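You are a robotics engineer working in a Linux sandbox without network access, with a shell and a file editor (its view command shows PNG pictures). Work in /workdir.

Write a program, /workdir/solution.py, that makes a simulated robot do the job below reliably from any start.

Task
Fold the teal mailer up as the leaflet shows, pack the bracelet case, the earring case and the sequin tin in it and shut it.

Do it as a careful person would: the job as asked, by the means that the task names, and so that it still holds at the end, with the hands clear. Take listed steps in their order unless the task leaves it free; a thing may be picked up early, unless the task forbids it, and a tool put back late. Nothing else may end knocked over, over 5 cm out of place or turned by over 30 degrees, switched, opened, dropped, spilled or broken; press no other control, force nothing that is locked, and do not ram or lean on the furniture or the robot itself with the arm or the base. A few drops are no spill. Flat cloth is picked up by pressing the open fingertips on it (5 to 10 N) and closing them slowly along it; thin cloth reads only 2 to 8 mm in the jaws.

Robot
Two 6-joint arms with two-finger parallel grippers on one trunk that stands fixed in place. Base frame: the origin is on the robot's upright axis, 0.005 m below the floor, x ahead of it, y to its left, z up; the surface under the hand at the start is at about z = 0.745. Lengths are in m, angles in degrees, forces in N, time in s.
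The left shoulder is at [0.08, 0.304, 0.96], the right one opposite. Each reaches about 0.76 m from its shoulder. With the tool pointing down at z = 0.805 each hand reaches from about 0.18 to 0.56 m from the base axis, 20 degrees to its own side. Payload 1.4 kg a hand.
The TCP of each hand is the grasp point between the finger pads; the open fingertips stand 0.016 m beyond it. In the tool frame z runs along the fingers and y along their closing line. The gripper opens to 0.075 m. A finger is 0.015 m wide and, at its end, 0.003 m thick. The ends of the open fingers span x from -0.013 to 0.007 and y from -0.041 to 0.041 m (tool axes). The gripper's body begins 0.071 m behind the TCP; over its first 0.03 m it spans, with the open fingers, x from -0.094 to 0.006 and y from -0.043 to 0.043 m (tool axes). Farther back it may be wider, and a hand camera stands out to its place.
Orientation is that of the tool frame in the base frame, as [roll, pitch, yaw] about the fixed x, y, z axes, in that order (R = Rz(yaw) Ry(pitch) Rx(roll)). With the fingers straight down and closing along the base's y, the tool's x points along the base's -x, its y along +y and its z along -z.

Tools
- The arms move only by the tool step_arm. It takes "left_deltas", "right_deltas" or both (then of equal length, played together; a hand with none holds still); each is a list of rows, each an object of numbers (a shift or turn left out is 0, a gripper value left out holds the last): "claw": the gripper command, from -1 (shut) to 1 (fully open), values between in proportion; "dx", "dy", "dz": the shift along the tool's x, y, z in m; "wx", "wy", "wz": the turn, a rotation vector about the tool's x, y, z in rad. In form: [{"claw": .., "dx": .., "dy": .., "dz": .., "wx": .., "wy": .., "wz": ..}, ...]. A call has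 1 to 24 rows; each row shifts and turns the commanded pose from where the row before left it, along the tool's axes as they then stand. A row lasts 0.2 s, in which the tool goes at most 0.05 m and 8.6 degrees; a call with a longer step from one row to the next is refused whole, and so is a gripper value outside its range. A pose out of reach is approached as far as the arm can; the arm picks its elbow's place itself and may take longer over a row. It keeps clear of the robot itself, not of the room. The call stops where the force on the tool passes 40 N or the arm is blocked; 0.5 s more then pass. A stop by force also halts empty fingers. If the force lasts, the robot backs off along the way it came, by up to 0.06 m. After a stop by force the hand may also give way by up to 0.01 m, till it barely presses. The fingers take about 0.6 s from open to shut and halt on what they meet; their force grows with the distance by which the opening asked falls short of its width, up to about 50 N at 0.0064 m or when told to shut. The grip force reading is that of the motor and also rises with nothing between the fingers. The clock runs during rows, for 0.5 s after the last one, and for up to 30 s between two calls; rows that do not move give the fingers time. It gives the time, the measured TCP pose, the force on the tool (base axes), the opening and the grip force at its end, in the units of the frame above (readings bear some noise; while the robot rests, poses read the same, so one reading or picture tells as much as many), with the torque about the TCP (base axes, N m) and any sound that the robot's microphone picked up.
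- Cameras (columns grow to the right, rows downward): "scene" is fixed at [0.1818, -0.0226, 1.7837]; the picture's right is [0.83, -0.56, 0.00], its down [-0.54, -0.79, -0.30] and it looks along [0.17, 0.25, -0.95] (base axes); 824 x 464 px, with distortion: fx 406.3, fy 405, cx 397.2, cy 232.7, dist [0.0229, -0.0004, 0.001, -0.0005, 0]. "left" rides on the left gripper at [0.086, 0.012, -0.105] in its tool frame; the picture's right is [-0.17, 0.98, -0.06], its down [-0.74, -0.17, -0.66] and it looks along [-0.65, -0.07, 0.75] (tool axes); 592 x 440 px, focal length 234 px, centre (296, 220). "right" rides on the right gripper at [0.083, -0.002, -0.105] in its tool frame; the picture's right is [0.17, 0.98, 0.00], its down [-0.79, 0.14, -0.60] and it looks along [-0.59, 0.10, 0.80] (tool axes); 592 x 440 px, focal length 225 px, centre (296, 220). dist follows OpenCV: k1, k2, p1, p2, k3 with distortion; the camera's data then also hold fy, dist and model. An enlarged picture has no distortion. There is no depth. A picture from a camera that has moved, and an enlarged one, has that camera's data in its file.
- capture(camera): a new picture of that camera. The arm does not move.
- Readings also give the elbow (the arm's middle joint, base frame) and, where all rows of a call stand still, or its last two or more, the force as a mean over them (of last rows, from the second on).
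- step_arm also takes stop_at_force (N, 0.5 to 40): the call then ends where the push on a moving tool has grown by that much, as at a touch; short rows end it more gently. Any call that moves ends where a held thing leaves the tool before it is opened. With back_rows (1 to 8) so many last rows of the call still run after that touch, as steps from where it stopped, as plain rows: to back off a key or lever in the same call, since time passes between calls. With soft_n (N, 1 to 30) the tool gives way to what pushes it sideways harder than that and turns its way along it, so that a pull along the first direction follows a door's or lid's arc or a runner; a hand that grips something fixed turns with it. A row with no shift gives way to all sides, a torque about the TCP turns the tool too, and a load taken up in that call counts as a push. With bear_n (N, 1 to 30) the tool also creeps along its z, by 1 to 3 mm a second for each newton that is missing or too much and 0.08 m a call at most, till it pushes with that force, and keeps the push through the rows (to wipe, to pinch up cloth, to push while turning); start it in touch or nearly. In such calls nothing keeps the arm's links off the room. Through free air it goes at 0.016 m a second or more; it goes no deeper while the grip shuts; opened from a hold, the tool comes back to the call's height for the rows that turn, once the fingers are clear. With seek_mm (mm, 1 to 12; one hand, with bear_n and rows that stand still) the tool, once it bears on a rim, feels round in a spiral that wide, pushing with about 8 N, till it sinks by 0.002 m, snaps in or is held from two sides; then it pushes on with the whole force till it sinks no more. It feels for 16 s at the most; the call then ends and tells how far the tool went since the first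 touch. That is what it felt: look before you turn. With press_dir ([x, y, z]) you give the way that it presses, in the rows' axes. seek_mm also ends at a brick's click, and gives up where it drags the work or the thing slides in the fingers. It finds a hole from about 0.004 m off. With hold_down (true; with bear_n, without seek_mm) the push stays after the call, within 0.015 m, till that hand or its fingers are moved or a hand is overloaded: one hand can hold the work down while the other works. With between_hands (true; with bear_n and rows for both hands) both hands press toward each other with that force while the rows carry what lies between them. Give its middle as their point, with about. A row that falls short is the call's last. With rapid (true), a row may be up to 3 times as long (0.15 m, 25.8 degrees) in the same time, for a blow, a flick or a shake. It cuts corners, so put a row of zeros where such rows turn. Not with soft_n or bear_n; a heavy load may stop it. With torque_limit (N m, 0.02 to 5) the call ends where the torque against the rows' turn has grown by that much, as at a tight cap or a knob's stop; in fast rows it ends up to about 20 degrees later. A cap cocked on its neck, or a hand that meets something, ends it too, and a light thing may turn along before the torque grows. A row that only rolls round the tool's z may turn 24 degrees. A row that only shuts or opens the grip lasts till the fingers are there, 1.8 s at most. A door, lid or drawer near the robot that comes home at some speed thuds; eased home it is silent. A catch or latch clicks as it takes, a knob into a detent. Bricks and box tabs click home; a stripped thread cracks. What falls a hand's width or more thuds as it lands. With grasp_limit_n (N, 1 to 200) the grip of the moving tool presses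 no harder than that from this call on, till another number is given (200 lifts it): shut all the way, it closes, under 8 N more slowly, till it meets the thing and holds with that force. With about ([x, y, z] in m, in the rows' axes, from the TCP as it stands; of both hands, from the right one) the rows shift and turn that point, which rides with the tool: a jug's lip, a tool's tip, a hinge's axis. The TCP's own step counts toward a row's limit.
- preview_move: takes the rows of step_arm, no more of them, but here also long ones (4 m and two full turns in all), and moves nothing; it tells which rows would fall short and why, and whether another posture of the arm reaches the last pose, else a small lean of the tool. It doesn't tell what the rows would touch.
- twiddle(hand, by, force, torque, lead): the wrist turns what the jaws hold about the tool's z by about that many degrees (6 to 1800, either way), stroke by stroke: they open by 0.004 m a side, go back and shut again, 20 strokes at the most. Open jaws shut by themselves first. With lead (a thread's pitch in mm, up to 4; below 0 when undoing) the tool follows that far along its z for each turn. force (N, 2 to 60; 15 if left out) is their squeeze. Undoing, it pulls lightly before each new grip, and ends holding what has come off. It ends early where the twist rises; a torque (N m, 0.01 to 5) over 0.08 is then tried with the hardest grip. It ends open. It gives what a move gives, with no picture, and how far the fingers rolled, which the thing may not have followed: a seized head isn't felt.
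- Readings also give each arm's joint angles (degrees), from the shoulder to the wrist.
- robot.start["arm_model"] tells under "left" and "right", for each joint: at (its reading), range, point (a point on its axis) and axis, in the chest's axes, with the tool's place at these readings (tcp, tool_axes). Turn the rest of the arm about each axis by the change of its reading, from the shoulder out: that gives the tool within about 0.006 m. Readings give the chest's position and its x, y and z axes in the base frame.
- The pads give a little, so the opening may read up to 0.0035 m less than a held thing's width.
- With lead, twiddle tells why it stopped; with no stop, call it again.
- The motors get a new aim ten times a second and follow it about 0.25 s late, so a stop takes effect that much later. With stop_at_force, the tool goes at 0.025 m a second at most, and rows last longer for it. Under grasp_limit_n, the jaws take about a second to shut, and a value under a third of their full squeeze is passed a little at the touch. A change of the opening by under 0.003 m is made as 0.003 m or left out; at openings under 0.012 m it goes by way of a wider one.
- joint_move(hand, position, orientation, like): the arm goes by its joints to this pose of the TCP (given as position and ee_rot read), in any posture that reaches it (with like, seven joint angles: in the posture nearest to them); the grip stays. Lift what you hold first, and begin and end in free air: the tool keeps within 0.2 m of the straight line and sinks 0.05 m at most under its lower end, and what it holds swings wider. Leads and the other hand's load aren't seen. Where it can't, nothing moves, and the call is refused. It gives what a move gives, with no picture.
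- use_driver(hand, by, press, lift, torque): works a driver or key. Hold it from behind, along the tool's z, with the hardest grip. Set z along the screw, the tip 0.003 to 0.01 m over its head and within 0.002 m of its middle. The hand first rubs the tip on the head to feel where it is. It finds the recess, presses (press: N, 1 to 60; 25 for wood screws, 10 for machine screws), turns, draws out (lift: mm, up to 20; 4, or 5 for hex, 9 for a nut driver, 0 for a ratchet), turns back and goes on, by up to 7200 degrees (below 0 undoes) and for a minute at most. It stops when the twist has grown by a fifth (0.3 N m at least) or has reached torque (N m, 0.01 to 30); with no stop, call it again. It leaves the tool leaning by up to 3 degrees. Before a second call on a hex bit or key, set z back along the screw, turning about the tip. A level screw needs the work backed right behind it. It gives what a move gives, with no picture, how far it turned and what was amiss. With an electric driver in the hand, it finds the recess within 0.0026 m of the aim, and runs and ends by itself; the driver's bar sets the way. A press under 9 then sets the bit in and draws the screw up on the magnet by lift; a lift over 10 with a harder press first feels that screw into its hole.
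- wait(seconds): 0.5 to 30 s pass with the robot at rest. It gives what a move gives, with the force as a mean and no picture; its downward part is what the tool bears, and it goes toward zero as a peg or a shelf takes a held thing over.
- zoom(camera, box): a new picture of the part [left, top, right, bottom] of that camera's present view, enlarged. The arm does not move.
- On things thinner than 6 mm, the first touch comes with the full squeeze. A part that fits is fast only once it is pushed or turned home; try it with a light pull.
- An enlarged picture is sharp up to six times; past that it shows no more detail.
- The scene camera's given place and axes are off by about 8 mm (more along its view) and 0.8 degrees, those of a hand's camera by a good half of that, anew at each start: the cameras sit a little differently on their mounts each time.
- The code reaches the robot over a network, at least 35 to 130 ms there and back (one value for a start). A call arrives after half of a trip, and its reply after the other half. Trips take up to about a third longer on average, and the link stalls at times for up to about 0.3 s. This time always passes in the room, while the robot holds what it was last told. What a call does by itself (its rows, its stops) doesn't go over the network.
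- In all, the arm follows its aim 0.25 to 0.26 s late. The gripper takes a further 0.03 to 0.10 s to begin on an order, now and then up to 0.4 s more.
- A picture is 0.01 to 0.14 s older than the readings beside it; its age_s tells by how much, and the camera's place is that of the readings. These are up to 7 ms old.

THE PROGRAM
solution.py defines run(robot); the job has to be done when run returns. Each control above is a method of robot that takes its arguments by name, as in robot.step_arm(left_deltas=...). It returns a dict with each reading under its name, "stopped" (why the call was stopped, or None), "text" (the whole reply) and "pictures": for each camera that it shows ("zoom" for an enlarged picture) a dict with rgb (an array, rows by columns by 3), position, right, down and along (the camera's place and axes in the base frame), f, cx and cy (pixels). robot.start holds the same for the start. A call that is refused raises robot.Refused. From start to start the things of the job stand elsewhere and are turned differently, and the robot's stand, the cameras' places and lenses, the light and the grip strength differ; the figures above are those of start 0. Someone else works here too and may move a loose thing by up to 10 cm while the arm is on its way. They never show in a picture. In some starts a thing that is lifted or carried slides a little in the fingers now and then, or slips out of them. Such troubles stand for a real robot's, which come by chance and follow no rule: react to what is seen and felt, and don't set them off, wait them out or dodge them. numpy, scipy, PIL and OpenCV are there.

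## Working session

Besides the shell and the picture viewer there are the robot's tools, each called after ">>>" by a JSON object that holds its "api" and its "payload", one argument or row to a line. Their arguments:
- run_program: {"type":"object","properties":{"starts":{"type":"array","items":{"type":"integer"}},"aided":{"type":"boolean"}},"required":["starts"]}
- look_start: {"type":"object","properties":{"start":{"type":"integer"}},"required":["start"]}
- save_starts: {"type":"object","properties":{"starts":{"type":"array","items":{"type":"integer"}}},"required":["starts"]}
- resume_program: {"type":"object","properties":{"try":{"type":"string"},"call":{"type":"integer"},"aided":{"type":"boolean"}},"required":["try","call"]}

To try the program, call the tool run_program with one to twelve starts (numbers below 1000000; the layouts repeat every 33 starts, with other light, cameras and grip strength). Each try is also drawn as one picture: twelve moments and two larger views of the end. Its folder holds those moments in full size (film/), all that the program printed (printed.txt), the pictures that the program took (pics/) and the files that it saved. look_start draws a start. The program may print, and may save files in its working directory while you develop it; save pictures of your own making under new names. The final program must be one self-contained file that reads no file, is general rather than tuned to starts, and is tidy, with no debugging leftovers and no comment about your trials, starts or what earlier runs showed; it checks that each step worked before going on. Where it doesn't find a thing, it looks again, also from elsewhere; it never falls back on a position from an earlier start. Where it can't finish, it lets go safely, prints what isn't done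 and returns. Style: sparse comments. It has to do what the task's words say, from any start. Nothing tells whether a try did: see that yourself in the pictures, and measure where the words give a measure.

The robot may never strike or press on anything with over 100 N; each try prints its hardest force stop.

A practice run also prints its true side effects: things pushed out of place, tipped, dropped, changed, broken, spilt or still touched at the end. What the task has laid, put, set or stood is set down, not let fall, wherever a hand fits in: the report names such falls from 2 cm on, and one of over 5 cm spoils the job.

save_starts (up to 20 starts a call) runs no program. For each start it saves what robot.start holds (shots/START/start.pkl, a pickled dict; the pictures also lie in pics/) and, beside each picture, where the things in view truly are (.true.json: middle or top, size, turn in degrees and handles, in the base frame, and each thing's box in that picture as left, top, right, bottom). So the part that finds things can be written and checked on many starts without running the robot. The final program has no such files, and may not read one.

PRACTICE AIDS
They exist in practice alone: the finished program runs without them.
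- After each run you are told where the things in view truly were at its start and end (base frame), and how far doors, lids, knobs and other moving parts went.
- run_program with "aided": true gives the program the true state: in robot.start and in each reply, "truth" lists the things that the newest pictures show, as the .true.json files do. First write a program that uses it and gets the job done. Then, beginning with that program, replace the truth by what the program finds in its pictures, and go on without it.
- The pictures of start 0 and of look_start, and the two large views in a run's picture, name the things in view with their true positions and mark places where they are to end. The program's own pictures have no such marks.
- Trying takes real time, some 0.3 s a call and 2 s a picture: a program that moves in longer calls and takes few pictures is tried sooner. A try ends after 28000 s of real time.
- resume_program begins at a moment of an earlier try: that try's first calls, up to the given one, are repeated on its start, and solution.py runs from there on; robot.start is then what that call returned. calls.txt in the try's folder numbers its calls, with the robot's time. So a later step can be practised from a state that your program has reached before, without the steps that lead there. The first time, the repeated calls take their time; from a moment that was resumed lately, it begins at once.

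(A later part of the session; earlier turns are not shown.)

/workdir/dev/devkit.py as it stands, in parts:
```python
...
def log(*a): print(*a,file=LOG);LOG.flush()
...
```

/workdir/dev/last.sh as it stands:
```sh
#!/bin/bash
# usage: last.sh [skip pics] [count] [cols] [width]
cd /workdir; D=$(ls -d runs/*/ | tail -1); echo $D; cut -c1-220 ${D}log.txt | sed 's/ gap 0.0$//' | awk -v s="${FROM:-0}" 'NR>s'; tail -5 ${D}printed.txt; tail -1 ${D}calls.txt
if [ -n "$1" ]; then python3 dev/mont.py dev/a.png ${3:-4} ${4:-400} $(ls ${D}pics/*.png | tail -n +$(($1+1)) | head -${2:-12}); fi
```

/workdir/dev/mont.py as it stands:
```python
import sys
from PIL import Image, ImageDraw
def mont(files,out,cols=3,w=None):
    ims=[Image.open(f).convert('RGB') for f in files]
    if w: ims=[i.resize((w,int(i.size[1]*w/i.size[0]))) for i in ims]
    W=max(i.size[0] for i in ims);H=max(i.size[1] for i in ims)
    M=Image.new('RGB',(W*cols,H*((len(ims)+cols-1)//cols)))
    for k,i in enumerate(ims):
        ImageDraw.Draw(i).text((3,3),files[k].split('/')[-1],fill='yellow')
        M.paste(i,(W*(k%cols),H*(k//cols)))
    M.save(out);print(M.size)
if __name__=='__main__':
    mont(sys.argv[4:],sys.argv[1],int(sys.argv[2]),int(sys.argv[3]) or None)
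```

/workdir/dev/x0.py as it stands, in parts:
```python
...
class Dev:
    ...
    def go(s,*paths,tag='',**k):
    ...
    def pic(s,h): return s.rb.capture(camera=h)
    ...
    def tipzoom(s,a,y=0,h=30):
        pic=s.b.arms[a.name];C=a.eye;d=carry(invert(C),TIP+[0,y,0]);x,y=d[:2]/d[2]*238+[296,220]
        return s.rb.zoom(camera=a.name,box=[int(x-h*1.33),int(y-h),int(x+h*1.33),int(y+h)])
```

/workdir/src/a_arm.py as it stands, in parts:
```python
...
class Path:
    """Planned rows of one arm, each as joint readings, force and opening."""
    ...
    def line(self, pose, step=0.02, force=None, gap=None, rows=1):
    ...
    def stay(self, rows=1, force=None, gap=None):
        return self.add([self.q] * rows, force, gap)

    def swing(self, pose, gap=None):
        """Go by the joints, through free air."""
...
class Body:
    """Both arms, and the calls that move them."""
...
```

View /workdir/dev/a.png

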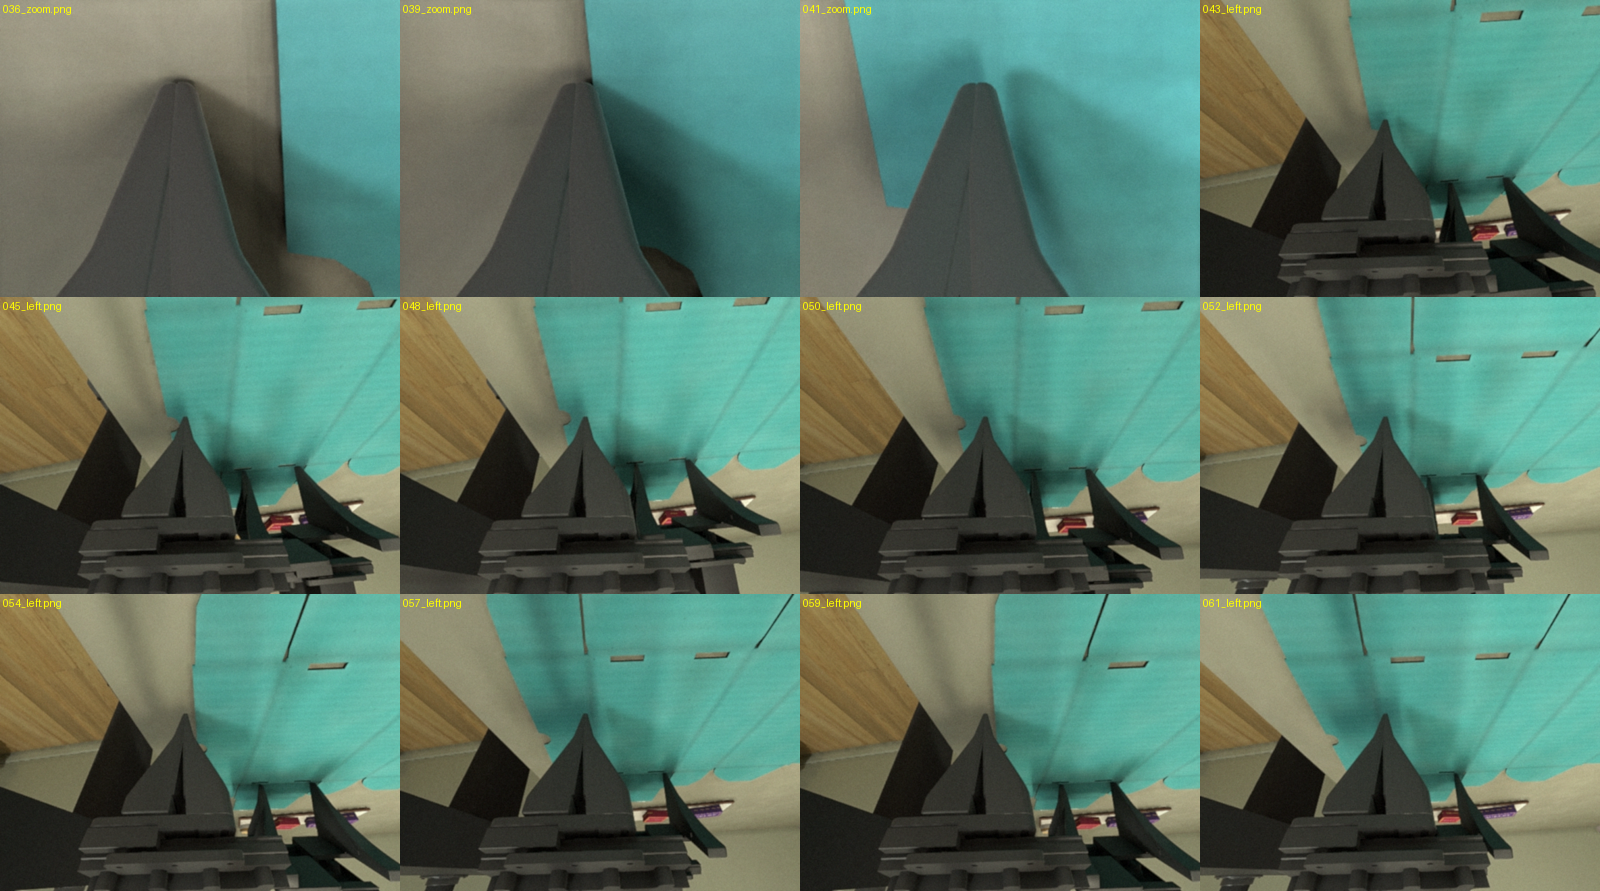

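View /workdir/start0/pics/000_scene.png

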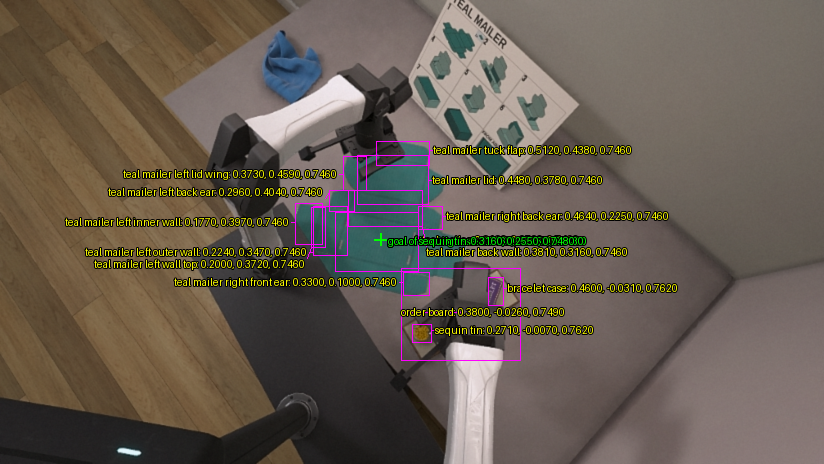

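```bash
cd /workdir && cat runs/011_start22/log.txt | head -60; python3 -c "
import json
d=json.load(open('shots/22/pics/000_scene.true.json'))
for t in (d if isinstance(d,list) else d['things']): print(t)
" | cut -c1-420
```

```text
#26 hold r want [88. 10.  3.] is [90.2  6.   2.3] F [ 8.  -3.9 23.6] gap 0.0748
#27 down l want [ -30. -133.    1.] is [ -28.2 -134.1    0.3] F [-0.2 -0.9  6.1] gap 0.0
  #28 zoom left TRUE [0.429, 0.253, 0.741] y-100.0 t0
#29 edge l want [ -30. -127.    1.] is [ -28.8 -125.     3.2] F [-0.  -5.9  0.8] gap 0.0
  #30 zoom left TRUE [0.429, 0.253, 0.741] y-100.0 t0
#31 lift l want [ -30. -127.    5.] is [ -29.7 -110.2   11.6] F [-0.2 -0.1 -2.2] gap 0.0
  #32 zoom left TRUE [0.429, 0.253, 0.741] y-100.0 t0
#33 lift l want [ -30.  -124.4   16.1] is [ -29.4 -108.6   20.9] F [ 0.3  0.2 -2.1] gap 0.0
  #34 capture left TRUE [0.429, 0.253, 0.741] y-100.0 t0
#35 lift l want [ -30.  -118.2   31. ] is [ -29.8 -103.8   36.5] F [-0.5 -0.7 -2.9] gap 0.0
  #36 capture left TRUE [0.429, 0.253, 0.741] y-100.0 t0
#37 lift l want [ -30.  -108.4   43.8] is [-29.2 -94.4  48.7] F [-0.7  0.6 -2.5] gap 0.0
  #38 capture left TRUE [0.429, 0.253, 0.741] y-100.0 t0
#39 under l want [-30. -85.  35.] is [-29.  -87.2  38.5] F [-1.7 -6.3  6.2] gap 0.0
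  #40 capture left TRUE [0.429, 0.253, 0.741] y-100.0 t0
#41 push l want [-60. -85.  35.] is [-59.5 -85.5  33.7] F [ 1.4 -3.3  1.2] gap 0.0
  #42 capture left TRUE [0.429, 0.254, 0.741] y-100.0 t0
  #44 capture left TRUE [0.429, 0.254, 0.741] y-100.0 t0
#45 push l want [-60. -65.  35.] is [-60.  -65.7  34.5] F [-0.9 -3.5  0.4] gap 0.0
  #46 capture left TRUE [0.429, 0.254, 0.741] y-100.0 t0
  #48 capture left TRUE [0.429, 0.254, 0.741] y-100.0 t0
#49 push l want [-60. -50.  35.] is [-60.3 -50.   34.3] F [-0.4 -4.5 -0.1] gap 0.0
  #50 capture left TRUE [0.429, 0.254, 0.741] y-100.0 t0
  #52 capture left TRUE [0.429, 0.254, 0.741] y-100.0 t0
#53 push l want [-60. -35.  35.] is [-59.2 -34.8  34. ] F [ 0.2 -3.5  0.6] gap 0.0
  #54 capture left TRUE [0.429, 0.254, 0.741] y-100.0 t0
  #56 capture left TRUE [0.429, 0.254, 0.741] y-100.0 t0
  #57 capture left TRUE [0.429, 0.254, 0.741] y-100.0 t0
{'name': 'teal mailer', 'centre': [0.428, 0.252, 0.741], 'size': [0.196, 0.123, 0.003], 'yaw': -101.0, 'tilt': 0, 'foot_top_z': [0.74, 0.743], 'box': [318, 238, 414, 349]}
{'name': 'bracelet case', 'centre': [0.55, -0.058, 0.757], 'size': [0.1, 0.04, 0.017], 'yaw': 6.0, 'tilt': 0, 'foot_top_z': [0.749, 0.766], 'box': [403, 105, 456, 149]}
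{'name': 'teal mailer inside', 'top': [0.432, 0.252, 0.743], 'size': [0.152, 0.096], 'yaw': -101.0}
{'name': 'earring case', 'centre': [0.449, -0.055, 0.757], 'size': [0.05, 0.05, 0.017], 'yaw': 164.0, 'tilt': 0, 'foot_top_z': [0.749, 0.766], 'box': [451, 141, 488, 176]}
{'name': 'sequin tin', 'centre': [0.362, -0.089, 0.757], 'size': [0.044, 0.044, 0.017], 'yaw': 165.0, 'tilt': 0, 'foot_top_z': [0.749, 0.766], 'box': [504, 160, 527, 184]}
{'name': 'teal mailer right front ear', 'centre': [0.316, 0.149, 0.741], 'handles': [[0.316, 0.126, 0.741]], 'moves': 'turns', 'axis': [-0.98, 0.18, 0.0], 'pivot': [0.319, 0.176, 0.741], 'now': -0.0, 'shut_open': [90.0, 0.0], 'box': [443, 284, 464, 305]}
{'name': 'teal mailer front wall', 'centre': [0.337, 0.269, 0.741], 'moves': 'turns', 'axis': [0.18, 0.98, 0.0], 'pivot': [0.368, 0.264, 0.741], 'now': 0.0, 'shut_open': [90.0, 0.0], 'box': [361, 287, 462, 375]}
{'name': 'teal mailer right outer wall', 'centre': [0.404, 0.125, 0.741], 'moves': 'turns', 'axis': [-0.98, 0.18, 0.0], 'pivot': [0.41, 0.156, 0.741], 'now': 0.0, 'shut_open': [90.0, 0.0]}
{'name': 'teal mailer right wall top', 'centre': [0.398, 0.09, 0.741], 'moves': 'turns', 'axis': [-0.98, 0.18, 0.0], 'pivot': [0.399, 0.094, 0.741], 'now': 0.0, 'shut_open': [90.0, 0.0]}
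{'name': 'teal mailer right inner wall', 'centre': [0.392, 0.057, 0.741], 'handles': [[0.388, 0.034, 0.741]], 'moves': 'turns', 'axis': [-0.98, 0.18, 0.0], 'pivot': [0.397, 0.087, 0.741], 'now': 0.0, 'shut_open': [90.0, 0.0]}
{'name': 'order board', 'centre': [0.484, -0.077, 0.744], 'size': [0.1, 0.29, 0.009], 'yaw': -92.0, 'tilt': 0, 'foot_top_z': [0.74, 0.749], 'box': [389, 82, 534, 206]}
{'name': 'teal mailer right back ear', 'centre': [0.496, 0.115, 0.741], 'handles': [[0.488, 0.094, 0.741]], 'moves': 'turns', 'axis': [-0.98, 0.18, 0.0], 'pivot': [0.503, 0.142, 0.741], 'now': 0.0, 'shut_open': [90.0, 0.0], 'box': [375, 204, 399, 229]}
{'name': 'teal mailer back wall', 'centre': [0.52, 0.235, 0.741], 'moves': 'turns', 'axis': [-0.18, -0.98, 0.0], 'pivot': [0.489, 0.241, 0.741], 'now': -0.0, 'shut_open': [90.0, 0.0], 'box': [298, 208, 393, 298]}
{'name': 'teal mailer left front ear', 'centre': [0.36, 0.39, 0.741], 'handles': [[0.368, 0.41, 0.741]], 'moves': 'turns', 'axis': [0.98, -0.18, 0.0], 'pivot': [0.353, 0.363, 0.741], 'now': -0.0, 'shut_open': [90.0, 0.0], 'box': [340, 349, 383, 389]}
{'name': 'teal mailer left outer wall', 'centre': [0.452, 0.38, 0.741], 'moves': 'turns', 'axis': [0.98, -0.18, 0.0], 'pivot': [0.446, 0.349, 0.741], 'now': 0.0, 'shut_open': [90.0, 0.0], 'box': [291, 298, 360, 374]}
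{'name': 'teal mailer left wall top', 'centre': [0.458, 0.415, 0.741], 'moves': 'turns', 'axis': [0.98, -0.18, 0.0], 'pivot': [0.458, 0.411, 0.741], 'now': 0.0, 'shut_open': [90.0, 0.0], 'box': [290, 322, 333, 374]}
```

```bash
cd /workdir && cat > solution.py <<'EOF'
import sys;sys.path.insert(0,'/workdir/dev')
from x0 import *
def run(robot):
    d=Dev(robot,'010_start22/cal.pkl');L,R=d.L,d.R
    F=lambda *f:d.M[:3,:3]@f
    att=(0,32,0)
    d.go(Path(R).swing(d.P(88,10,40,*att),gap=.075).line(d.P(88,10,3,*att),.01).stay(2,force=F(0,0,-20)),tag='hold')
    U=-30
    def PF(u,v,z,att,gap):
        T=d.P(u,v,z,*att);y=T[:3,1]*np.sign(T[:3,1]@d.M[:3,1]);T[:3,3]+=y*gap/2;return T
    for name,att,gap,push in(('pad8',(180,-5,-8),.06,14),('pad20',(180,-5,-20),.04,14),('out15',(180,-5,-15),0,14),('out35',(180,-5,-35),0,14),('pad8hard',(180,-5,-8),.06,26)):
        log('==',name)
        P=lambda v,z:PF(U,v,z,att,gap)
        try:
            d.go(Path(L).swing(P(-134,40),gap=gap).line(P(-134,6),.01).line(P(-134,0),.003),tag='down')
            d.go(Path(L).line(P(-124+push,-1),.003),tag='edge');d.tipzoom(L,-gap/2*np.sign(P(0,0)[:3,1]@d.M[:3,1]))
            d.go(Path(L).line(P(-124+push,9),.002),tag='lift');d.pic('left')
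            d.go(Path(L).line(P(-124+push,20),.002),tag='lift');d.pic('left')
            d.go(Path(L).line(P(-140,20),.01).line(P(-140,40)))
        except OutOfReach as e:log(e)
EOF
```

```text
(no output)
```

>>> {"api": "resume_program", "payload": {
  "try": "010_start22",
  "call": 25,
  "aided": true
}}

```text
start 22: the program ran to its end; ended at 88 s after 33 calls; force stops 0; side effects: mailer is still touched; picture: runs/012_start22/film.png
truly, at the start (base frame, m): teal mailer middle [0.428, 0.252, 0.741], turned -101.0 degrees; bracelet case middle [0.55, -0.058, 0.757], turned 6.0 degrees; teal mailer inside top [0.432, 0.252, 0.743], turned -101.0 degrees; earring case middle [0.449, -0.055, 0.757], turned 164.0 degrees; sequin tin middle [0.362, -0.089, 0.757], turned 165.0 degrees; teal mailer right front ear middle [0.316, 0.149, 0.741], turned to -0.0 degrees (shut 90.0, open 0.0); teal mailer front wall middle [0.337, 0.269, 0.741], turned to 0.0 degrees (shut 90.0, open 0.0); teal mailer right outer wall middle [0.404, 0.125, 0.741], turned to 0.0 degrees (shut 90.0, open 0.0); teal mailer right wall top middle [0.398, 0.09, 0.741], turned to 0.0 degrees (shut 90.0, open 0.0); teal mailer right inner wall middle [0.392, 0.057, 0.741], turned to 0.0 degrees (shut 90.0, open 0.0); order board middle [0.484, -0.077, 0.744], turned -92.0 degrees; teal mailer right back ear middle [0.496, 0.115, 0.741], turned to 0.0 degrees (shut 90.0, open 0.0); teal mailer back wall middle [0.52, 0.235, 0.741], turned to -0.0 degrees (shut 90.0, open 0.0); teal mailer left front ear middle [0.36, 0.39, 0.741], turned to -0.0 degrees (shut 90.0, open 0.0); teal mailer left outer wall middle [0.452, 0.38, 0.741], turned to 0.0 degrees (shut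 90.0, open 0.0); teal mailer left wall top middle [0.458, 0.415, 0.741], turned to 0.0 degrees (shut 90.0, open 0.0)
truly, at the end (base frame, m): teal mailer middle [0.43, 0.255, 0.741], turned -100.0 degrees; bracelet case middle [0.55, -0.058, 0.757], turned 6.0 degrees; teal mailer inside top [0.434, 0.255, 0.743], turned -100.0 degrees; earring case middle [0.449, -0.055, 0.757], turned 164.0 degrees; teal mailer right outer wall middle [0.406, 0.128, 0.741], turned to 0.0 degrees (shut 90.0, open 0.0); teal mailer right wall top middle [0.4, 0.093, 0.741], turned to -0.0 degrees (shut 90.0, open 0.0); teal mailer front wall middle [0.339, 0.272, 0.741], turned to 0.0 degrees (shut 90.0, open 0.0); teal mailer right back ear middle [0.498, 0.119, 0.741], turned to 0.0 degrees (shut 90.0, open 0.0); teal mailer right inner wall middle [0.394, 0.06, 0.741], turned to -0.0 degrees (shut 90.0, open 0.0); teal mailer right front ear middle [0.318, 0.152, 0.741], turned to 0.0 degrees (shut 90.0, open 0.0); teal mailer left front ear middle [0.362, 0.392, 0.741], turned to 0.0 degrees (shut 90.0, open 0.0); teal mailer back wall middle [0.521, 0.239, 0.741], turned to 0.0 degrees (shut 90.0, open 0.0); teal mailer left outer wall middle [0.453, 0.383, 0.741], turned to -0.0 degrees (shut 90.0, open 0.0); teal mailer right lid wing middle [0.592, 0.113, 0.741], turned to 0.0 degrees (shut 90.0, open 0.0); teal mailer left wall top middle [0.459, 0.418, 0.741], turned to -0.0 degrees (shut 90.0, open 0.0); teal mailer lid middle [0.611, 0.222, 0.741], turned to -0.0 degrees (shut 90.0, open 0.0)
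truly, parts that move: teal mailer right front ear turns from 90 (shut) to 0 (open) degrees: -0 at the start, -0 to -0 on the way, 0 at the end; teal mailer front wall turns from 90 (shut) to 0 (open) degrees: 0 at the start, 0 to 0 on the way, 0 at the end; teal mailer right outer wall turns from 90 (shut) to 0 (open) degrees: 0 at the start, 0 to 0 on the way, 0 at the end; teal mailer right wall top turns from 90 (shut) to 0 (open) degrees: 0 at the start, 0 to 0 on the way, -0 at the end; teal mailer right inner wall turns from 90 (shut) to 0 (open) degrees: 0 at the start, 0 to 0 on the way, -0 at the end; teal mailer right back ear turns from 90 (shut) to 0 (open) degrees: 0 at the start, 0 to 0 on the way, 0 at the end; teal mailer back wall turns from 90 (shut) to 0 (open) degrees: -0 at the start, -0 to -0 on the way, 0 at the end; teal mailer left front ear turns from 90 (shut) to 0 (open) degrees: -0 at the start, -0 to -0 on the way, 0 at the end
```

```bash
cd /workdir && dev/last.sh; ls runs/012*/pics | head -40
```

```text
runs/012_start22/
#26 hold r want [88. 10.  3.] is [89.8  4.6  1.5] F [ 9.3 -4.  25.6] gap 0.0748
== pad8
#27 down l want [ -30.2 -104.3    4.2] is [ -29.  -106.1    4.1] F [0.4 0.1 6.3] gap 0.06
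#28 edge l want [-30.2 -80.3   3.1] is [ -29.4 -104.1    1.7] F [ 0.7 -7.7  8.3] gap 0.0603
  #29 zoom left TRUE [0.429, 0.254, 0.741] y-100.0 t0
#30 lift l want [-30.2 -80.3  13.2] is [-30.3 -83.1  13. ] F [-0.1  0.9 -0.1] gap 0.06
  #31 capture left TRUE [0.429, 0.254, 0.741] y-100.0 t0
#32 lift l want [-30.2 -80.3  24.2] is [-34.1 -87.5  19.7] F [-1.4  0.8 -5.9] gap 0.06
  #33 capture left TRUE [0.429, 0.254, 0.741] y-100.0 t0
== pad20
#35 down l want [ -30.3 -115.2    6.8] is [ -29.  -118.6    7.3] F [ 1.5 -2.4  9.3] gap 0.04
#36 edge l want [-30.3 -91.2   5.8] is [ -29.4 -117.4    4.5] F [  3.9 -11.1  24.8] gap 0.0403
  #37 zoom left TRUE [0.429, 0.254, 0.741] y-100.0 t0
#38 lift l want [-30.3 -91.2  15.8] is [-30.7 -95.   15.5] F [ 0.5 -0.6 -0.8] gap 0.04
  #39 capture left TRUE [0.429, 0.254, 0.741] y-100.0 t0
#40 lift l want [-30.3 -91.2  26.8] is [-30.9 -90.   27.7] F [ 0.7 -1.5 -1.9] gap 0.04
  #41 capture left TRUE [0.429, 0.254, 0.741] y-100.0 t0
== out15
#43 down l want [ -30. -134.    0.] is [ -29.9 -136.4   -0.1] F [ 0.9 -0.3  5. ]
#44 edge l want [ -30. -110.   -1.] is [ -30.  -135.1   -0.6] F [  2.8 -10.4  22.7]
  #45 zoom left TRUE [0.429, 0.254, 0.741] y-100.0 t0
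#46 lift l want [ -30. -110.    9.] is [ -31.3 -113.4    9.3] F [-0.9 -0.5 -0.9]
  #47 capture left TRUE [0.429, 0.255, 0.741] y-100.0 t0
#48 lift l want [ -30. -110.   20.] is [ -31.4 -109.5   21.1] F [-0.2 -1.8 -2.5]
  #49 capture left TRUE [0.429, 0.255, 0.741] y-100.0 t0
== out35
the left hand cannot reach [0.3 0.3 0.8]
== pad8hard
#51 down l want [ -30.2 -104.3    4.2] is [ -29.5 -106.4    4.2] F [-0.4  0.4  4.1] gap 0.0594
#52 edge l want [-30.2 -68.3   3.1] is [ -29.  -104.2    2.1] F [ 0.5 -8.7  9.9] gap 0.0592
  #53 zoom left TRUE [0.429, 0.255, 0.741] y-100.0 t0
#54 lift l want [-30.2 -68.3  13.2] is [-30.2 -81.1   9.7] F [-0.9 -2.3 -2.8] gap 0.0594
  #55 capture left TRUE [0.43, 0.255, 0.741] y-101.0 t0
#56 lift l want [-30.2 -68.3  24.2] is [-34.  -80.4  19.5] F [ 0.2 -0.9 -4.7] gap 0.0594
  #57 capture left TRUE [0.43, 0.255, 0.741] y-101.0 t0
58 88.0 s step_arm
039_zoom.json
039_zoom.png
041_left.json
041_left.png
043_left.json
043_left.png
048_zoom.json
048_zoom.png
051_left.json
051_left.png
053_left.json
053_left.png
058_zoom.json
058_zoom.png
060_left.json
060_left.png
063_left.json
063_left.png
068_zoom.json
068_zoom.png
070_left.json
070_left.png
072_left.json
072_left.png
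```

```bash
cd /workdir && cat > solution.py <<'EOF'
import sys;sys.path.insert(0,'/workdir/dev')
from x0 import *
def run(robot):
    d=Dev(robot,'010_start22/cal.pkl');L,R=d.L,d.R
    F=lambda *f:d.M[:3,:3]@f
    U=-40
    def PB(v,z,lean,gap):
        T=d.P(U,v,z,180,0,lean);y=T[:3,1]*np.sign(T[:3,1]@d.M[:3,1]);T[:3,3]-=y*gap/2;return T
    d.go(Path(R).swing(d.P(170,-40,90,180,40,0)))
    d.go(Path(L).swing(PB(-55,40,-1.5,.075),gap=.075).line(PB(-55,6,-1.5,.075),.01).line(PB(-55,2,-1.5,.075),.003).stay(2,force=F(0,0,-12)),tag='down');d.pic('left')
    d.go(Path(L).stay(4,gap=.066),tag='pinch');d.pic('left')
    for a,g in((5,.065),(12,.064),(22,.063),(32,.062)):
        d.go(Path(L).line(PB(-58,2,a,g),rows=3,gap=g),tag='roll');d.pic('left')
    d.pic('right')
    for g in(.05,.04,.03):
        d.go(Path(L).line(PB(-58,2,a,g),rows=3,gap=g),tag='shut');d.pic('left')
    d.go(Path(L).line(PB(-58,2,a,.075),rows=3,gap=.075),tag='open');d.pic('left')
    d.go(Path(L).line(PB(-58,80,0,.075),rows=3,force=F(0,0,0)),tag='up');d.pic('left')
EOF
```

```text
(no output)
```

>>> {"api": "resume_program", "payload": {
  "try": "010_start22",
  "call": 25,
  "aided": true
}}

```text
start 22: the program crashed; ended at 38 s after 0 calls; force stops 0; side effects: none; picture: runs/013_start22/film.png
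truly, at the start (base frame, m): teal mailer middle [0.428, 0.252, 0.741], turned -101.0 degrees; bracelet case middle [0.55, -0.058, 0.757], turned 6.0 degrees; teal mailer inside top [0.432, 0.252, 0.743], turned -101.0 degrees; earring case middle [0.449, -0.055, 0.757], turned 164.0 degrees; sequin tin middle [0.362, -0.089, 0.757], turned 165.0 degrees; teal mailer right front ear middle [0.316, 0.149, 0.741], turned to -0.0 degrees (shut 90.0, open 0.0); teal mailer front wall middle [0.337, 0.269, 0.741], turned to 0.0 degrees (shut 90.0, open 0.0); teal mailer right outer wall middle [0.404, 0.125, 0.741], turned to 0.0 degrees (shut 90.0, open 0.0); teal mailer right wall top middle [0.398, 0.09, 0.741], turned to 0.0 degrees (shut 90.0, open 0.0); teal mailer right inner wall middle [0.392, 0.057, 0.741], turned to 0.0 degrees (shut 90.0, open 0.0); order board middle [0.484, -0.077, 0.744], turned -92.0 degrees; teal mailer right back ear middle [0.496, 0.115, 0.741], turned to 0.0 degrees (shut 90.0, open 0.0); teal mailer back wall middle [0.52, 0.235, 0.741], turned to -0.0 degrees (shut 90.0, open 0.0); teal mailer left front ear middle [0.36, 0.39, 0.741], turned to -0.0 degrees (shut 90.0, open 0.0); teal mailer left outer wall middle [0.452, 0.38, 0.741], turned to 0.0 degrees (shut 90.0, open 0.0); teal mailer left wall top middle [0.458, 0.415, 0.741], turned to 0.0 degrees (shut 90.0, open 0.0)
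truly, at the end (base frame, m): teal mailer middle [0.428, 0.252, 0.741], turned -101.0 degrees; bracelet case middle [0.55, -0.058, 0.757], turned 6.0 degrees; teal mailer inside top [0.432, 0.252, 0.743], turned -101.0 degrees; earring case middle [0.449, -0.055, 0.757], turned 164.0 degrees; sequin tin middle [0.362, -0.089, 0.757], turned 165.0 degrees; teal mailer left front ear middle [0.36, 0.39, 0.741], turned to -0.0 degrees (shut 90.0, open 0.0); teal mailer front wall middle [0.337, 0.269, 0.741], turned to 0.0 degrees (shut 90.0, open 0.0); teal mailer left outer wall middle [0.452, 0.38, 0.741], turned to 0.0 degrees (shut 90.0, open 0.0); teal mailer left wall top middle [0.458, 0.415, 0.741], turned to 0.0 degrees (shut 90.0, open 0.0); teal mailer left inner wall middle [0.465, 0.448, 0.741], turned to 0.0 degrees (shut 90.0, open 0.0); order board middle [0.484, -0.077, 0.744], turned -92.0 degrees; teal mailer left back ear middle [0.541, 0.356, 0.741], turned to 0.0 degrees (shut 90.0, open 0.0); teal mailer right front ear middle [0.316, 0.149, 0.741], turned to -0.0 degrees (shut 90.0, open 0.0); teal mailer back wall middle [0.52, 0.235, 0.741], turned to -0.0 degrees (shut 90.0, open 0.0); teal mailer right inner wall middle [0.392, 0.057, 0.741], turned to 0.0 degrees (shut 90.0, open 0.0); teal mailer right outer wall middle [0.404, 0.125, 0.741], turned to 0.0 degrees (shut 90.0, open 0.0)
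truly, parts that move: teal mailer right front ear turns from 90 (shut) to 0 (open) degrees: -0 at the start, -0 to -0 on the way, -0 at the end; teal mailer front wall turns from 90 (shut) to 0 (open) degrees: 0 at the start, 0 to 0 on the way, 0 at the end; teal mailer right outer wall turns from 90 (shut) to 0 (open) degrees: 0 at the start, 0 to 0 on the way, 0 at the end; teal mailer right wall top turns from 90 (shut) to 0 (open) degrees: 0 at the start, 0 to 0 on the way, 0 at the end; teal mailer right inner wall turns from 90 (shut) to 0 (open) degrees: 0 at the start, 0 to 0 on the way, 0 at the end; teal mailer right back ear turns from 90 (shut) to 0 (open) degrees: 0 at the start, 0 to 0 on the way, 0 at the end; teal mailer back wall turns from 90 (shut) to 0 (open) degrees: -0 at the start, -0 to -0 on the way, -0 at the end; teal mailer left front ear turns from 90 (shut) to 0 (open) degrees: -0 at the start, -0 to -0 on the way, -0 at the end
Traceback (most recent call last):
  File "solution.py", line 9, in run
    d.go(Path(R).swing(d.P(170,-40,90,180,40,0)))
         ~~~~~~~~~~~~~^^^^^^^^^^^^^^^^^^^^^^^^^^
  File "<string>", line 226, in swing
  File "<string>", line 164, in solve
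x0.OutOfReach: the right hand cannot reach [0.4 0.1 0.8]
```

```bash
cd /workdir && dev/last.sh 0
```

```text
runs/013_start22/
    d.go(Path(R).swing(d.P(170,-40,90,180,40,0)))
         ~~~~~~~~~~~~~^^^^^^^^^^^^^^^^^^^^^^^^^^
  File "<string>", line 226, in swing
  File "<string>", line 164, in solve
x0.OutOfReach: the right hand cannot reach [0.4 0.1 0.8]
25 37.8 s step_armls: cannot access 'runs/013_start22/pics/*.png': No such file or directory
Traceback (most recent call last):
  File "/workdir/dev/mont.py", line 13, in <module>
    mont(sys.argv[4:],sys.argv[1],int(sys.argv[2]),int(sys.argv[3]) or None)
    ~~~~^^^^^^^^^^^^^^^^^^^^^^^^^^^^^^^^^^^^^^^^^^^^^^^^^^^^^^^^^^^^^^^^^^^^
  File "/workdir/dev/mont.py", line 6, in mont
    W=max(i.size[0] for i in ims);H=max(i.size[1] for i in ims)
ValueError: max() iterable argument is empty
```

```bash
cd /workdir && cat > dev/dry.py <<'EOF'
import sys,os,runpy,numpy as np
os.makedirs('/tmp/dry',exist_ok=True);os.chdir('/tmp/dry');sys.path.insert(0,'/workdir/dev')
import x0
class Fake:
    class Refused(Exception):pass
    start={}
    def __getattr__(s,k):
        def f(**a):
            r={'text':'time_s','stopped':None,'pictures':{}}
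            for h in('left','right'):r.update({h+'_force':np.zeros(3),h+'_wrist_torque':np.zeros(3),h+'_finger_gap':0.002})
            return r
        return f
play=x0.Body.play
def p2(s,*p,**k):
    play(s,*p,**k)
    for a in s.arms.values():a.q=a.goal
x0.Body.play=p2
runpy.run_path('/workdir/solution.py')['run'](Fake());print('dry ok')
EOF
sed -i 's/d.P(170,-40,90,180,40,0)/d.P(170,-40,90,0,30,0)/; s/^    d.pic(.right.)/    d.scene()/' solution.py; python3 dev/dry.py
```

```text
dry ok
```

>>> {"api": "resume_program", "payload": {
  "try": "010_start22",
  "call": 25,
  "aided": true
}}

```text
start 22: the program ran to its end; ended at 62 s after 24 calls; force stops 0; side effects: none; picture: runs/014_start22/film.png
truly, at the start (base frame, m): teal mailer middle [0.428, 0.252, 0.741], turned -101.0 degrees; bracelet case middle [0.55, -0.058, 0.757], turned 6.0 degrees; teal mailer inside top [0.432, 0.252, 0.743], turned -101.0 degrees; earring case middle [0.449, -0.055, 0.757], turned 164.0 degrees; sequin tin middle [0.362, -0.089, 0.757], turned 165.0 degrees; teal mailer right front ear middle [0.316, 0.149, 0.741], turned to -0.0 degrees (shut 90.0, open 0.0); teal mailer front wall middle [0.337, 0.269, 0.741], turned to 0.0 degrees (shut 90.0, open 0.0); teal mailer right outer wall middle [0.404, 0.125, 0.741], turned to 0.0 degrees (shut 90.0, open 0.0); teal mailer right wall top middle [0.398, 0.09, 0.741], turned to 0.0 degrees (shut 90.0, open 0.0); teal mailer right inner wall middle [0.392, 0.057, 0.741], turned to 0.0 degrees (shut 90.0, open 0.0); order board middle [0.484, -0.077, 0.744], turned -92.0 degrees; teal mailer right back ear middle [0.496, 0.115, 0.741], turned to 0.0 degrees (shut 90.0, open 0.0); teal mailer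 back wall middle [0.52, 0.235, 0.741], turned to -0.0 degrees (shut 90.0, open 0.0); teal mailer left front ear middle [0.36, 0.39, 0.741], turned to -0.0 degrees (shut 90.0, open 0.0); teal mailer left outer wall middle [0.452, 0.38, 0.741], turned to 0.0 degrees (shut 90.0, open 0.0); teal mailer left wall top middle [0.458, 0.415, 0.741], turned to 0.0 degrees (shut 90.0, open 0.0)
truly, at the end (base frame, m): teal mailer middle [0.427, 0.253, 0.741], turned -100.0 degrees; bracelet case middle [0.55, -0.058, 0.757], turned 6.0 degrees; teal mailer inside top [0.431, 0.252, 0.743], turned -100.0 degrees; earring case middle [0.449, -0.055, 0.757], turned 164.0 degrees; teal mailer front wall middle [0.336, 0.27, 0.741], turned to 0.0 degrees (shut 90.0, open 0.0); teal mailer right wall top middle [0.397, 0.091, 0.741], turned to -0.0 degrees (shut 90.0, open 0.0); teal mailer right inner wall middle [0.391, 0.057, 0.741], turned to -0.0 degrees (shut 90.0, open 0.0); teal mailer right outer wall middle [0.403, 0.125, 0.741], turned to 0.0 degrees (shut 90.0, open 0.0); teal mailer right front ear middle [0.314, 0.149, 0.741], turned to 0.0 degrees (shut 90.0, open 0.0); teal mailer left front ear middle [0.359, 0.39, 0.741], turned to 0.0 degrees (shut 90.0, open 0.0); teal mailer left outer wall middle [0.45, 0.381, 0.741], turned to 0.0 degrees (shut 90.0, open 0.0); teal mailer right back ear middle [0.495, 0.116, 0.741], turned to 0.0 degrees (shut 90.0, open 0.0); teal mailer left wall top middle [0.457, 0.415, 0.741], turned to 0.0 degrees (shut 90.0, open 0.0); teal mailer left inner wall middle [0.463, 0.449, 0.741], turned to 0.0 degrees (shut 90.0, open 0.0); teal mailer back wall middle [0.518, 0.236, 0.741], turned to -0.0 degrees (shut 90.0, open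 0.0); teal mailer left back ear middle [0.539, 0.357, 0.741], turned to 0.0 degrees (shut 90.0, open 0.0)
truly, parts that move: teal mailer right front ear turns from 90 (shut) to 0 (open) degrees: -0 at the start, -0 to -0 on the way, 0 at the end; teal mailer front wall turns from 90 (shut) to 0 (open) degrees: 0 at the start, 0 to 7.7 on the way, 0 at the end; teal mailer right outer wall turns from 90 (shut) to 0 (open) degrees: 0 at the start, 0 to 0 on the way, 0 at the end; teal mailer right wall top turns from 90 (shut) to 0 (open) degrees: 0 at the start, 0 to 0 on the way, -0 at the end; teal mailer right inner wall turns from 90 (shut) to 0 (open) degrees: 0 at the start, 0 to 0 on the way, -0 at the end; teal mailer right back ear turns from 90 (shut) to 0 (open) degrees: 0 at the start, 0 to 0 on the way, 0 at the end; teal mailer back wall turns from 90 (shut) to 0 (open) degrees: -0 at the start, -0 to -0 on the way, -0 at the end; teal mailer left front ear turns from 90 (shut) to 0 (open) degrees: -0 at the start, -0 to -0 on the way, 0 at the end
```

```bash
cd /workdir && dev/last.sh 0
```

```text
runs/014_start22/
#27 down l want [-40.  -92.5   1. ] is [-37.6 -95.1   1. ] F [ 1.1 -1.6 18.7] gap 0.0748
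  #28 capture left TRUE [0.428, 0.252, 0.741] y-101.0 t0
#29 pinch l want [-40.  -92.5   1. ] is [-37.6 -92.1   0.5] F [-0.  -2.5 16.7] gap 0.0664
  #30 capture left TRUE [0.428, 0.252, 0.741] y-101.0 t0
#31 roll l want [-40.  -90.4   4.8] is [-38.8 -92.2   5.3] F [ 2.3 -4.2 12.4] gap 0.0664
  #32 capture left TRUE [0.428, 0.252, 0.741] y-101.0 t0 F=8
#33 roll l want [-40.  -89.3   8.7] is [-38.6 -91.3  10. ] F [ 1.2 -4.2 12.3] gap 0.0629
  #34 capture left TRUE [0.429, 0.252, 0.741] y-101.0 t0
#35 roll l want [-40.  -87.2  13.8] is [-38.6 -89.3  16.8] F [ 1.1 -3.8  9.7] gap 0.0629
  #36 capture left TRUE [0.429, 0.252, 0.741] y-101.0 t0
#37 roll l want [-40.  -84.3  18.4] is [-37.6 -85.9  23.2] F [-0.1  0.1  9.8] gap 0.0629
  #38 capture left TRUE [0.429, 0.252, 0.741] y-101.0 t0
  #39 zoom scene TRUE [0.429, 0.252, 0.741] y-101.0 t0
#40 shut l want [-40.  -79.2  15.2] is [-38.6 -84.7  19. ] F [ 0.1 -1.9  9.1] gap 0.0496
  #41 capture left TRUE [0.429, 0.252, 0.741] y-101.0 t0
#42 shut l want [-40.  -75.   12.6] is [-37.7 -82.2  16.9] F [-0.6 -1.6  9.6] gap 0.0391
  #43 capture left TRUE [0.427, 0.253, 0.741] y-100.0 t0
#44 shut l want [-40.  -70.7   9.9] is [-38.  -79.7  14.6] F [ 0.  -2.4 10. ] gap 0.0299
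  #45 capture left TRUE [0.427, 0.253, 0.741] y-100.0 t0
#46 open l want [-40.  -89.8  21.9] is [-38.4 -97.8  27. ] F [1.9 4.4 8.9] gap 0.0745
  #47 capture left TRUE [0.427, 0.253, 0.741] y-100.0 t0
#48 up l want [-40.  -95.5  80. ] is [-37.9 -95.   79.3] F [0.7 1.9 0.2] gap 0.0751
  #49 capture left TRUE [0.427, 0.253, 0.741] y-100.0 t0
49 61.5 s capture
(1600, 891)
```

```bash
cd /workdir && cat > solution.py <<'EOF'
import sys;sys.path.insert(0,'/workdir/dev')
from x0 import *
def run(robot):
    d=Dev(robot,'010_start22/cal.pkl');L,R=d.L,d.R
    F=lambda *f:d.M[:3,:3]@f
    att=(0,32,0)
    d.go(Path(R).swing(d.P(88,10,40,*att),gap=.075).line(d.P(88,10,3,*att),.01).stay(2,force=F(0,0,-20)),tag='hold')
    U=-55
    def PF(u,v,z,att,gap):
        T=d.P(u,v,z,*att);y=T[:3,1]*np.sign(T[:3,1]@d.M[:3,1]);T[:3,3]+=y*gap/2;return T
    for name,att,gap,push in(('out15',(180,0,-15),0,4),('pad10',(180,0,-10),.04,4)):
        log('==',name)
        P=lambda v,z:PF(U,v,z,att,gap)
        v0=-128 if gap else -131
        d.go(Path(L).swing(P(v0,40),gap=gap).line(P(v0,6),.01).line(P(v0,0),.003),tag='down')
        v0+=3
        d.go(Path(L).line(P(v0,0),force=F(0,push,-3),rows=4),tag='edge')
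        for fz in(-2,-1,0,1,2,3):
            d.go(Path(L).stay(2,force=F(0,push,fz)),tag='unload')
        d.tipzoom(L,-gap/2*np.sign(P(0,0)[:3,1]@d.M[:3,1]))
        for z in(2,5,10,15,25):
            d.go(Path(L).line(P(v0+63-np.sqrt(63**2-z*z),z),.001,force=F(0,push,0)),tag='lift');d.tipzoom(L,-gap/2*np.sign(P(0,0)[:3,1]@d.M[:3,1]))
        d.go(Path(L).line(P(-140,25),.01,force=F(0,0,0)).line(P(-140,40)));d.pic('left')
EOF
python3 dev/dry.py
```

```text
dry ok
```

>>> {"api": "resume_program", "payload": {
  "try": "010_start22",
  "call": 25,
  "aided": true
}}

```text
start 22: the program ran to its end; ended at 88 s after 43 calls; force stops 0; side effects: mailer is still touched; picture: runs/015_start22/film.png
truly, at the start (base frame, m): teal mailer middle [0.428, 0.252, 0.741], turned -101.0 degrees; bracelet case middle [0.55, -0.058, 0.757], turned 6.0 degrees; teal mailer inside top [0.432, 0.252, 0.743], turned -101.0 degrees; earring case middle [0.449, -0.055, 0.757], turned 164.0 degrees; sequin tin middle [0.362, -0.089, 0.757], turned 165.0 degrees; teal mailer right front ear middle [0.316, 0.149, 0.741], turned to -0.0 degrees (shut 90.0, open 0.0); teal mailer front wall middle [0.337, 0.269, 0.741], turned to 0.0 degrees (shut 90.0, open 0.0); teal mailer right outer wall middle [0.404, 0.125, 0.741], turned to 0.0 degrees (shut 90.0, open 0.0); teal mailer right wall top middle [0.398, 0.09, 0.741], turned to 0.0 degrees (shut 90.0, open 0.0); teal mailer right inner wall middle [0.392, 0.057, 0.741], turned to 0.0 degrees (shut 90.0, open 0.0); order board middle [0.484, -0.077, 0.744], turned -92.0 degrees; teal mailer right back ear middle [0.496, 0.115, 0.741], turned to 0.0 degrees (shut 90.0, open 0.0); teal mailer back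 wall middle [0.52, 0.235, 0.741], turned to -0.0 degrees (shut 90.0, open 0.0); teal mailer left front ear middle [0.36, 0.39, 0.741], turned to -0.0 degrees (shut 90.0, open 0.0); teal mailer left outer wall middle [0.452, 0.38, 0.741], turned to 0.0 degrees (shut 90.0, open 0.0); teal mailer left wall top middle [0.458, 0.415, 0.741], turned to 0.0 degrees (shut 90.0, open 0.0)
truly, at the end (base frame, m): teal mailer middle [0.429, 0.254, 0.741], turned -100.0 degrees; bracelet case middle [0.55, -0.058, 0.757], turned 6.0 degrees; teal mailer inside top [0.433, 0.254, 0.743], turned -100.0 degrees; earring case middle [0.449, -0.055, 0.757], turned 164.0 degrees; teal mailer right outer wall middle [0.406, 0.126, 0.741], turned to 0.0 degrees (shut 90.0, open 0.0); teal mailer right wall top middle [0.399, 0.092, 0.741], turned to -0.0 degrees (shut 90.0, open 0.0); teal mailer front wall middle [0.338, 0.271, 0.741], turned to 0.0 degrees (shut 90.0, open 0.0); teal mailer right back ear middle [0.497, 0.117, 0.741], turned to 0.0 degrees (shut 90.0, open 0.0); teal mailer left front ear middle [0.362, 0.391, 0.741], turned to -0.0 degrees (shut 90.0, open 0.0); teal mailer right inner wall middle [0.393, 0.058, 0.741], turned to -0.0 degrees (shut 90.0, open 0.0); teal mailer right front ear middle [0.317, 0.151, 0.741], turned to 0.0 degrees (shut 90.0, open 0.0); teal mailer back wall middle [0.521, 0.237, 0.741], turned to 0.0 degrees (shut 90.0, open 0.0); teal mailer left outer wall middle [0.453, 0.382, 0.741], turned to -0.0 degrees (shut 90.0, open 0.0); teal mailer left wall top middle [0.459, 0.416, 0.741], turned to -0.0 degrees (shut 90.0, open 0.0); teal mailer right lid wing middle [0.592, 0.112, 0.741], turned to 0.0 degrees (shut 90.0, open 0.0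); teal mailer left inner wall middle [0.466, 0.45, 0.741], turned to -0.0 degrees (shut 90.0, open 0.0)
truly, parts that move: teal mailer right front ear turns from 90 (shut) to 0 (open) degrees: -0 at the start, -0 to -0 on the way, 0 at the end; teal mailer front wall turns from 90 (shut) to 0 (open) degrees: 0 at the start, 0 to 0 on the way, 0 at the end; teal mailer right outer wall turns from 90 (shut) to 0 (open) degrees: 0 at the start, 0 to 0 on the way, 0 at the end; teal mailer right wall top turns from 90 (shut) to 0 (open) degrees: 0 at the start, 0 to 0 on the way, -0 at the end; teal mailer right inner wall turns from 90 (shut) to 0 (open) degrees: 0 at the start, 0 to 0 on the way, -0 at the end; teal mailer right back ear turns from 90 (shut) to 0 (open) degrees: 0 at the start, 0 to 0 on the way, 0 at the end; teal mailer back wall turns from 90 (shut) to 0 (open) degrees: -0 at the start, -0 to -0 on the way, 0 at the end; teal mailer left front ear turns from 90 (shut) to 0 (open) degrees: -0 at the start, -0 to -0 on the way, -0 at the end
```

```bash
cd /workdir && dev/last.sh 0 14 5 320
```

```text
runs/015_start22/
#26 hold r want [88. 10.  3.] is [89.8  4.6  1.5] F [ 9.3 -4.  25.6] gap 0.0748
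== out15
#27 down l want [ -55. -131.    0.] is [ -52.4 -134.4   -0.7] F [ 1.1 -2.   8.7]
#28 edge l want [ -55. -128.   -0.] is [ -51.9 -117.8    2.7] F [ 0.6 -2.   1.5]
#29 unload l want [ -55. -128.   -0.] is [ -52.6 -113.5    4.1] F [-0.3 -0.6  1.8]
#30 unload l want [ -55. -128.   -0.] is [ -53.8 -111.5    4.9] F [ 0.1  1.  -0.8]
#31 unload l want [ -55. -128.   -0.] is [ -53.5 -110.6    5.3] F [ 0.5 -0.8 -1. ]
#32 unload l want [ -55. -128.   -0.] is [ -53.5 -109.4    5.8] F [-0.9 -1.3 -0.5]
#33 unload l want [ -55. -128.   -0.] is [ -53.6 -108.1    6.3] F [-1.  -0.9 -1. ]
#34 unload l want [ -55. -128.   -0.] is [ -53.7 -107.3    6.6] F [ 0.3  0.2 -2. ]
  #35 zoom left TRUE [0.429, 0.254, 0.741] y-100.0 t0
#36 lift l want [ -55. -128.    2.] is [ -54.  -103.3   13.7] F [-1.5 -0.2 -2. ]
  #37 zoom left TRUE [0.429, 0.254, 0.741] y-100.0 t0
#38 lift l want [ -55.  -127.8    5. ] is [ -54.  -103.8   16. ] F [-1.4  1.2 -3.7]
  #39 zoom left TRUE [0.429, 0.254, 0.741] y-100.0 t0
#40 lift l want [ -55.  -127.2   10. ] is [ -53.8 -104.5   20.6] F [-0.6 -0.7 -1.8]
  #41 zoom left TRUE [0.429, 0.254, 0.741] y-100.0 t0
#42 lift l want [ -55.  -126.2   15. ] is [ -53.8 -104.5   25.6] F [-0.9 -0.3 -3. ]
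  #43 zoom left TRUE [0.429, 0.254, 0.741] y-100.0 t0
#44 lift l want [ -55.  -122.8   25. ] is [ -54.3 -101.7   36. ] F [-0.5 -0.6 -2.7]
  #45 zoom left TRUE [0.429, 0.254, 0.741] y-100.0 t0
  #47 capture left TRUE [0.429, 0.254, 0.741] y-100.0 t0
== pad10
#48 down l want [ -55.  -108.3    3.5] is [ -54.6 -112.2    3. ] F [-0.7 -1.6  4.3] gap 0.04
#49 edge l want [ -55.  -105.3    3.5] is [ -54.4 -102.3    5.5] F [ 1.1 -4.6  2.8] gap 0.04
#50 unload l want [ -55.  -105.3    3.5] is [ -54.8 -101.6    5.8] F [ 0.2 -3.3  2.3] gap 0.04
#51 unload l want [ -55.  -105.3    3.5] is [-55.8 -92.2   8.6] F [-0.4 -2.   1.3] gap 0.04
#52 unload l want [ -55.  -105.3    3.5] is [-56.2 -90.1   9.2] F [ 0.3 -0.6 -0.9] gap 0.04
#53 unload l want [ -55.  -105.3    3.5] is [-56.  -87.9   9.9] F [-1.  -1.5  0. ] gap 0.04
#54 unload l want [ -55.  -105.3    3.5] is [-56.2 -86.2  10.8] F [-0.5 -0.3 -0.9] gap 0.04
#55 unload l want [ -55.  -105.3    3.5] is [-56.5 -83.7  11.9] F [-0.6  1.4 -2.8] gap 0.04
  #56 zoom left TRUE [0.429, 0.254, 0.741] y-100.0 t0
#57 lift l want [ -55.  -105.3    5.5] is [-56.5 -79.9  17.5] F [-1.4 -0.1 -1.6] gap 0.04
  #58 zoom left TRUE [0.429, 0.254, 0.741] y-100.0 t0
#59 lift l want [ -55.  -105.1    8.5] is [-55.7 -82.   19.2] F [-0.9  1.6 -3.1] gap 0.04
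  #60 zoom left TRUE [0.429, 0.254, 0.741] y-100.0 t0
#61 lift l want [ -55.  -104.5   13.5] is [-56.  -83.7  23.9] F [-0.4 -0.8 -2.1] gap 0.04
  #62 zoom left TRUE [0.429, 0.254, 0.741] y-100.0 t0
#63 lift l want [ -55.  -103.5   18.5] is [-56.1 -83.5  28.1] F [-0.1 -0.1 -3.2] gap 0.04
  #64 zoom left TRUE [0.429, 0.254, 0.741] y-100.0 t0
#65 lift l want [ -55.  -100.1   28.5] is [-55.8 -81.8  38.4] F [-0.2 -1.2 -1.4] gap 0.04
  #66 zoom left TRUE [0.429, 0.254, 0.741] y-100.0 t0
  #68 capture left TRUE [0.429, 0.254, 0.741] y-100.0 t0
68 87.8 s capture
(1600, 711)
```

```bash
cd /workdir && cat > solution.py <<'EOF'
import sys;sys.path.insert(0,'/workdir/dev')
from x0 import *
def run(robot):
    d=Dev(robot,'010_start22/cal.pkl');L,R=d.L,d.R
    F=lambda *f:d.M[:3,:3]@f
    U=-40
    def PB(v,z,lean,gap):
        T=d.P(U,v,z,180,0,lean);y=T[:3,1]*np.sign(T[:3,1]@d.M[:3,1]);T[:3,3]-=y*gap/2;return T
    for lim in(None,4,8):
        log('==',lim)
        d.go(Path(L).swing(PB(-51,40,-2.5,.075),gap=.075).line(PB(-51,6,-2.5,.075),.01).line(PB(-51,2,-2.5,.075),.003).stay(2,force=F(0,0,-10)),tag='down',grasp_limit_n=200)
        if lim: d.go(Path(L).stay(4,gap=0),tag='pinch',grasp_limit_n=lim)
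        else: d.go(Path(L).stay(4,gap=.067),tag='pinch')
        for a in(15,35):
            d.go(Path(L).line(PB(-54,2,a,.068),rows=4),tag='roll');d.tipzoom(L,.033,20)
        d.go(Path(L).stay(3,gap=.075),tag='open')
        d.go(Path(L).line(PB(-58,80,20,.075),rows=3,force=F(0,0,0)),tag='up');d.pic('left')
EOF
python3 dev/dry.py
```

```text
dry ok
```

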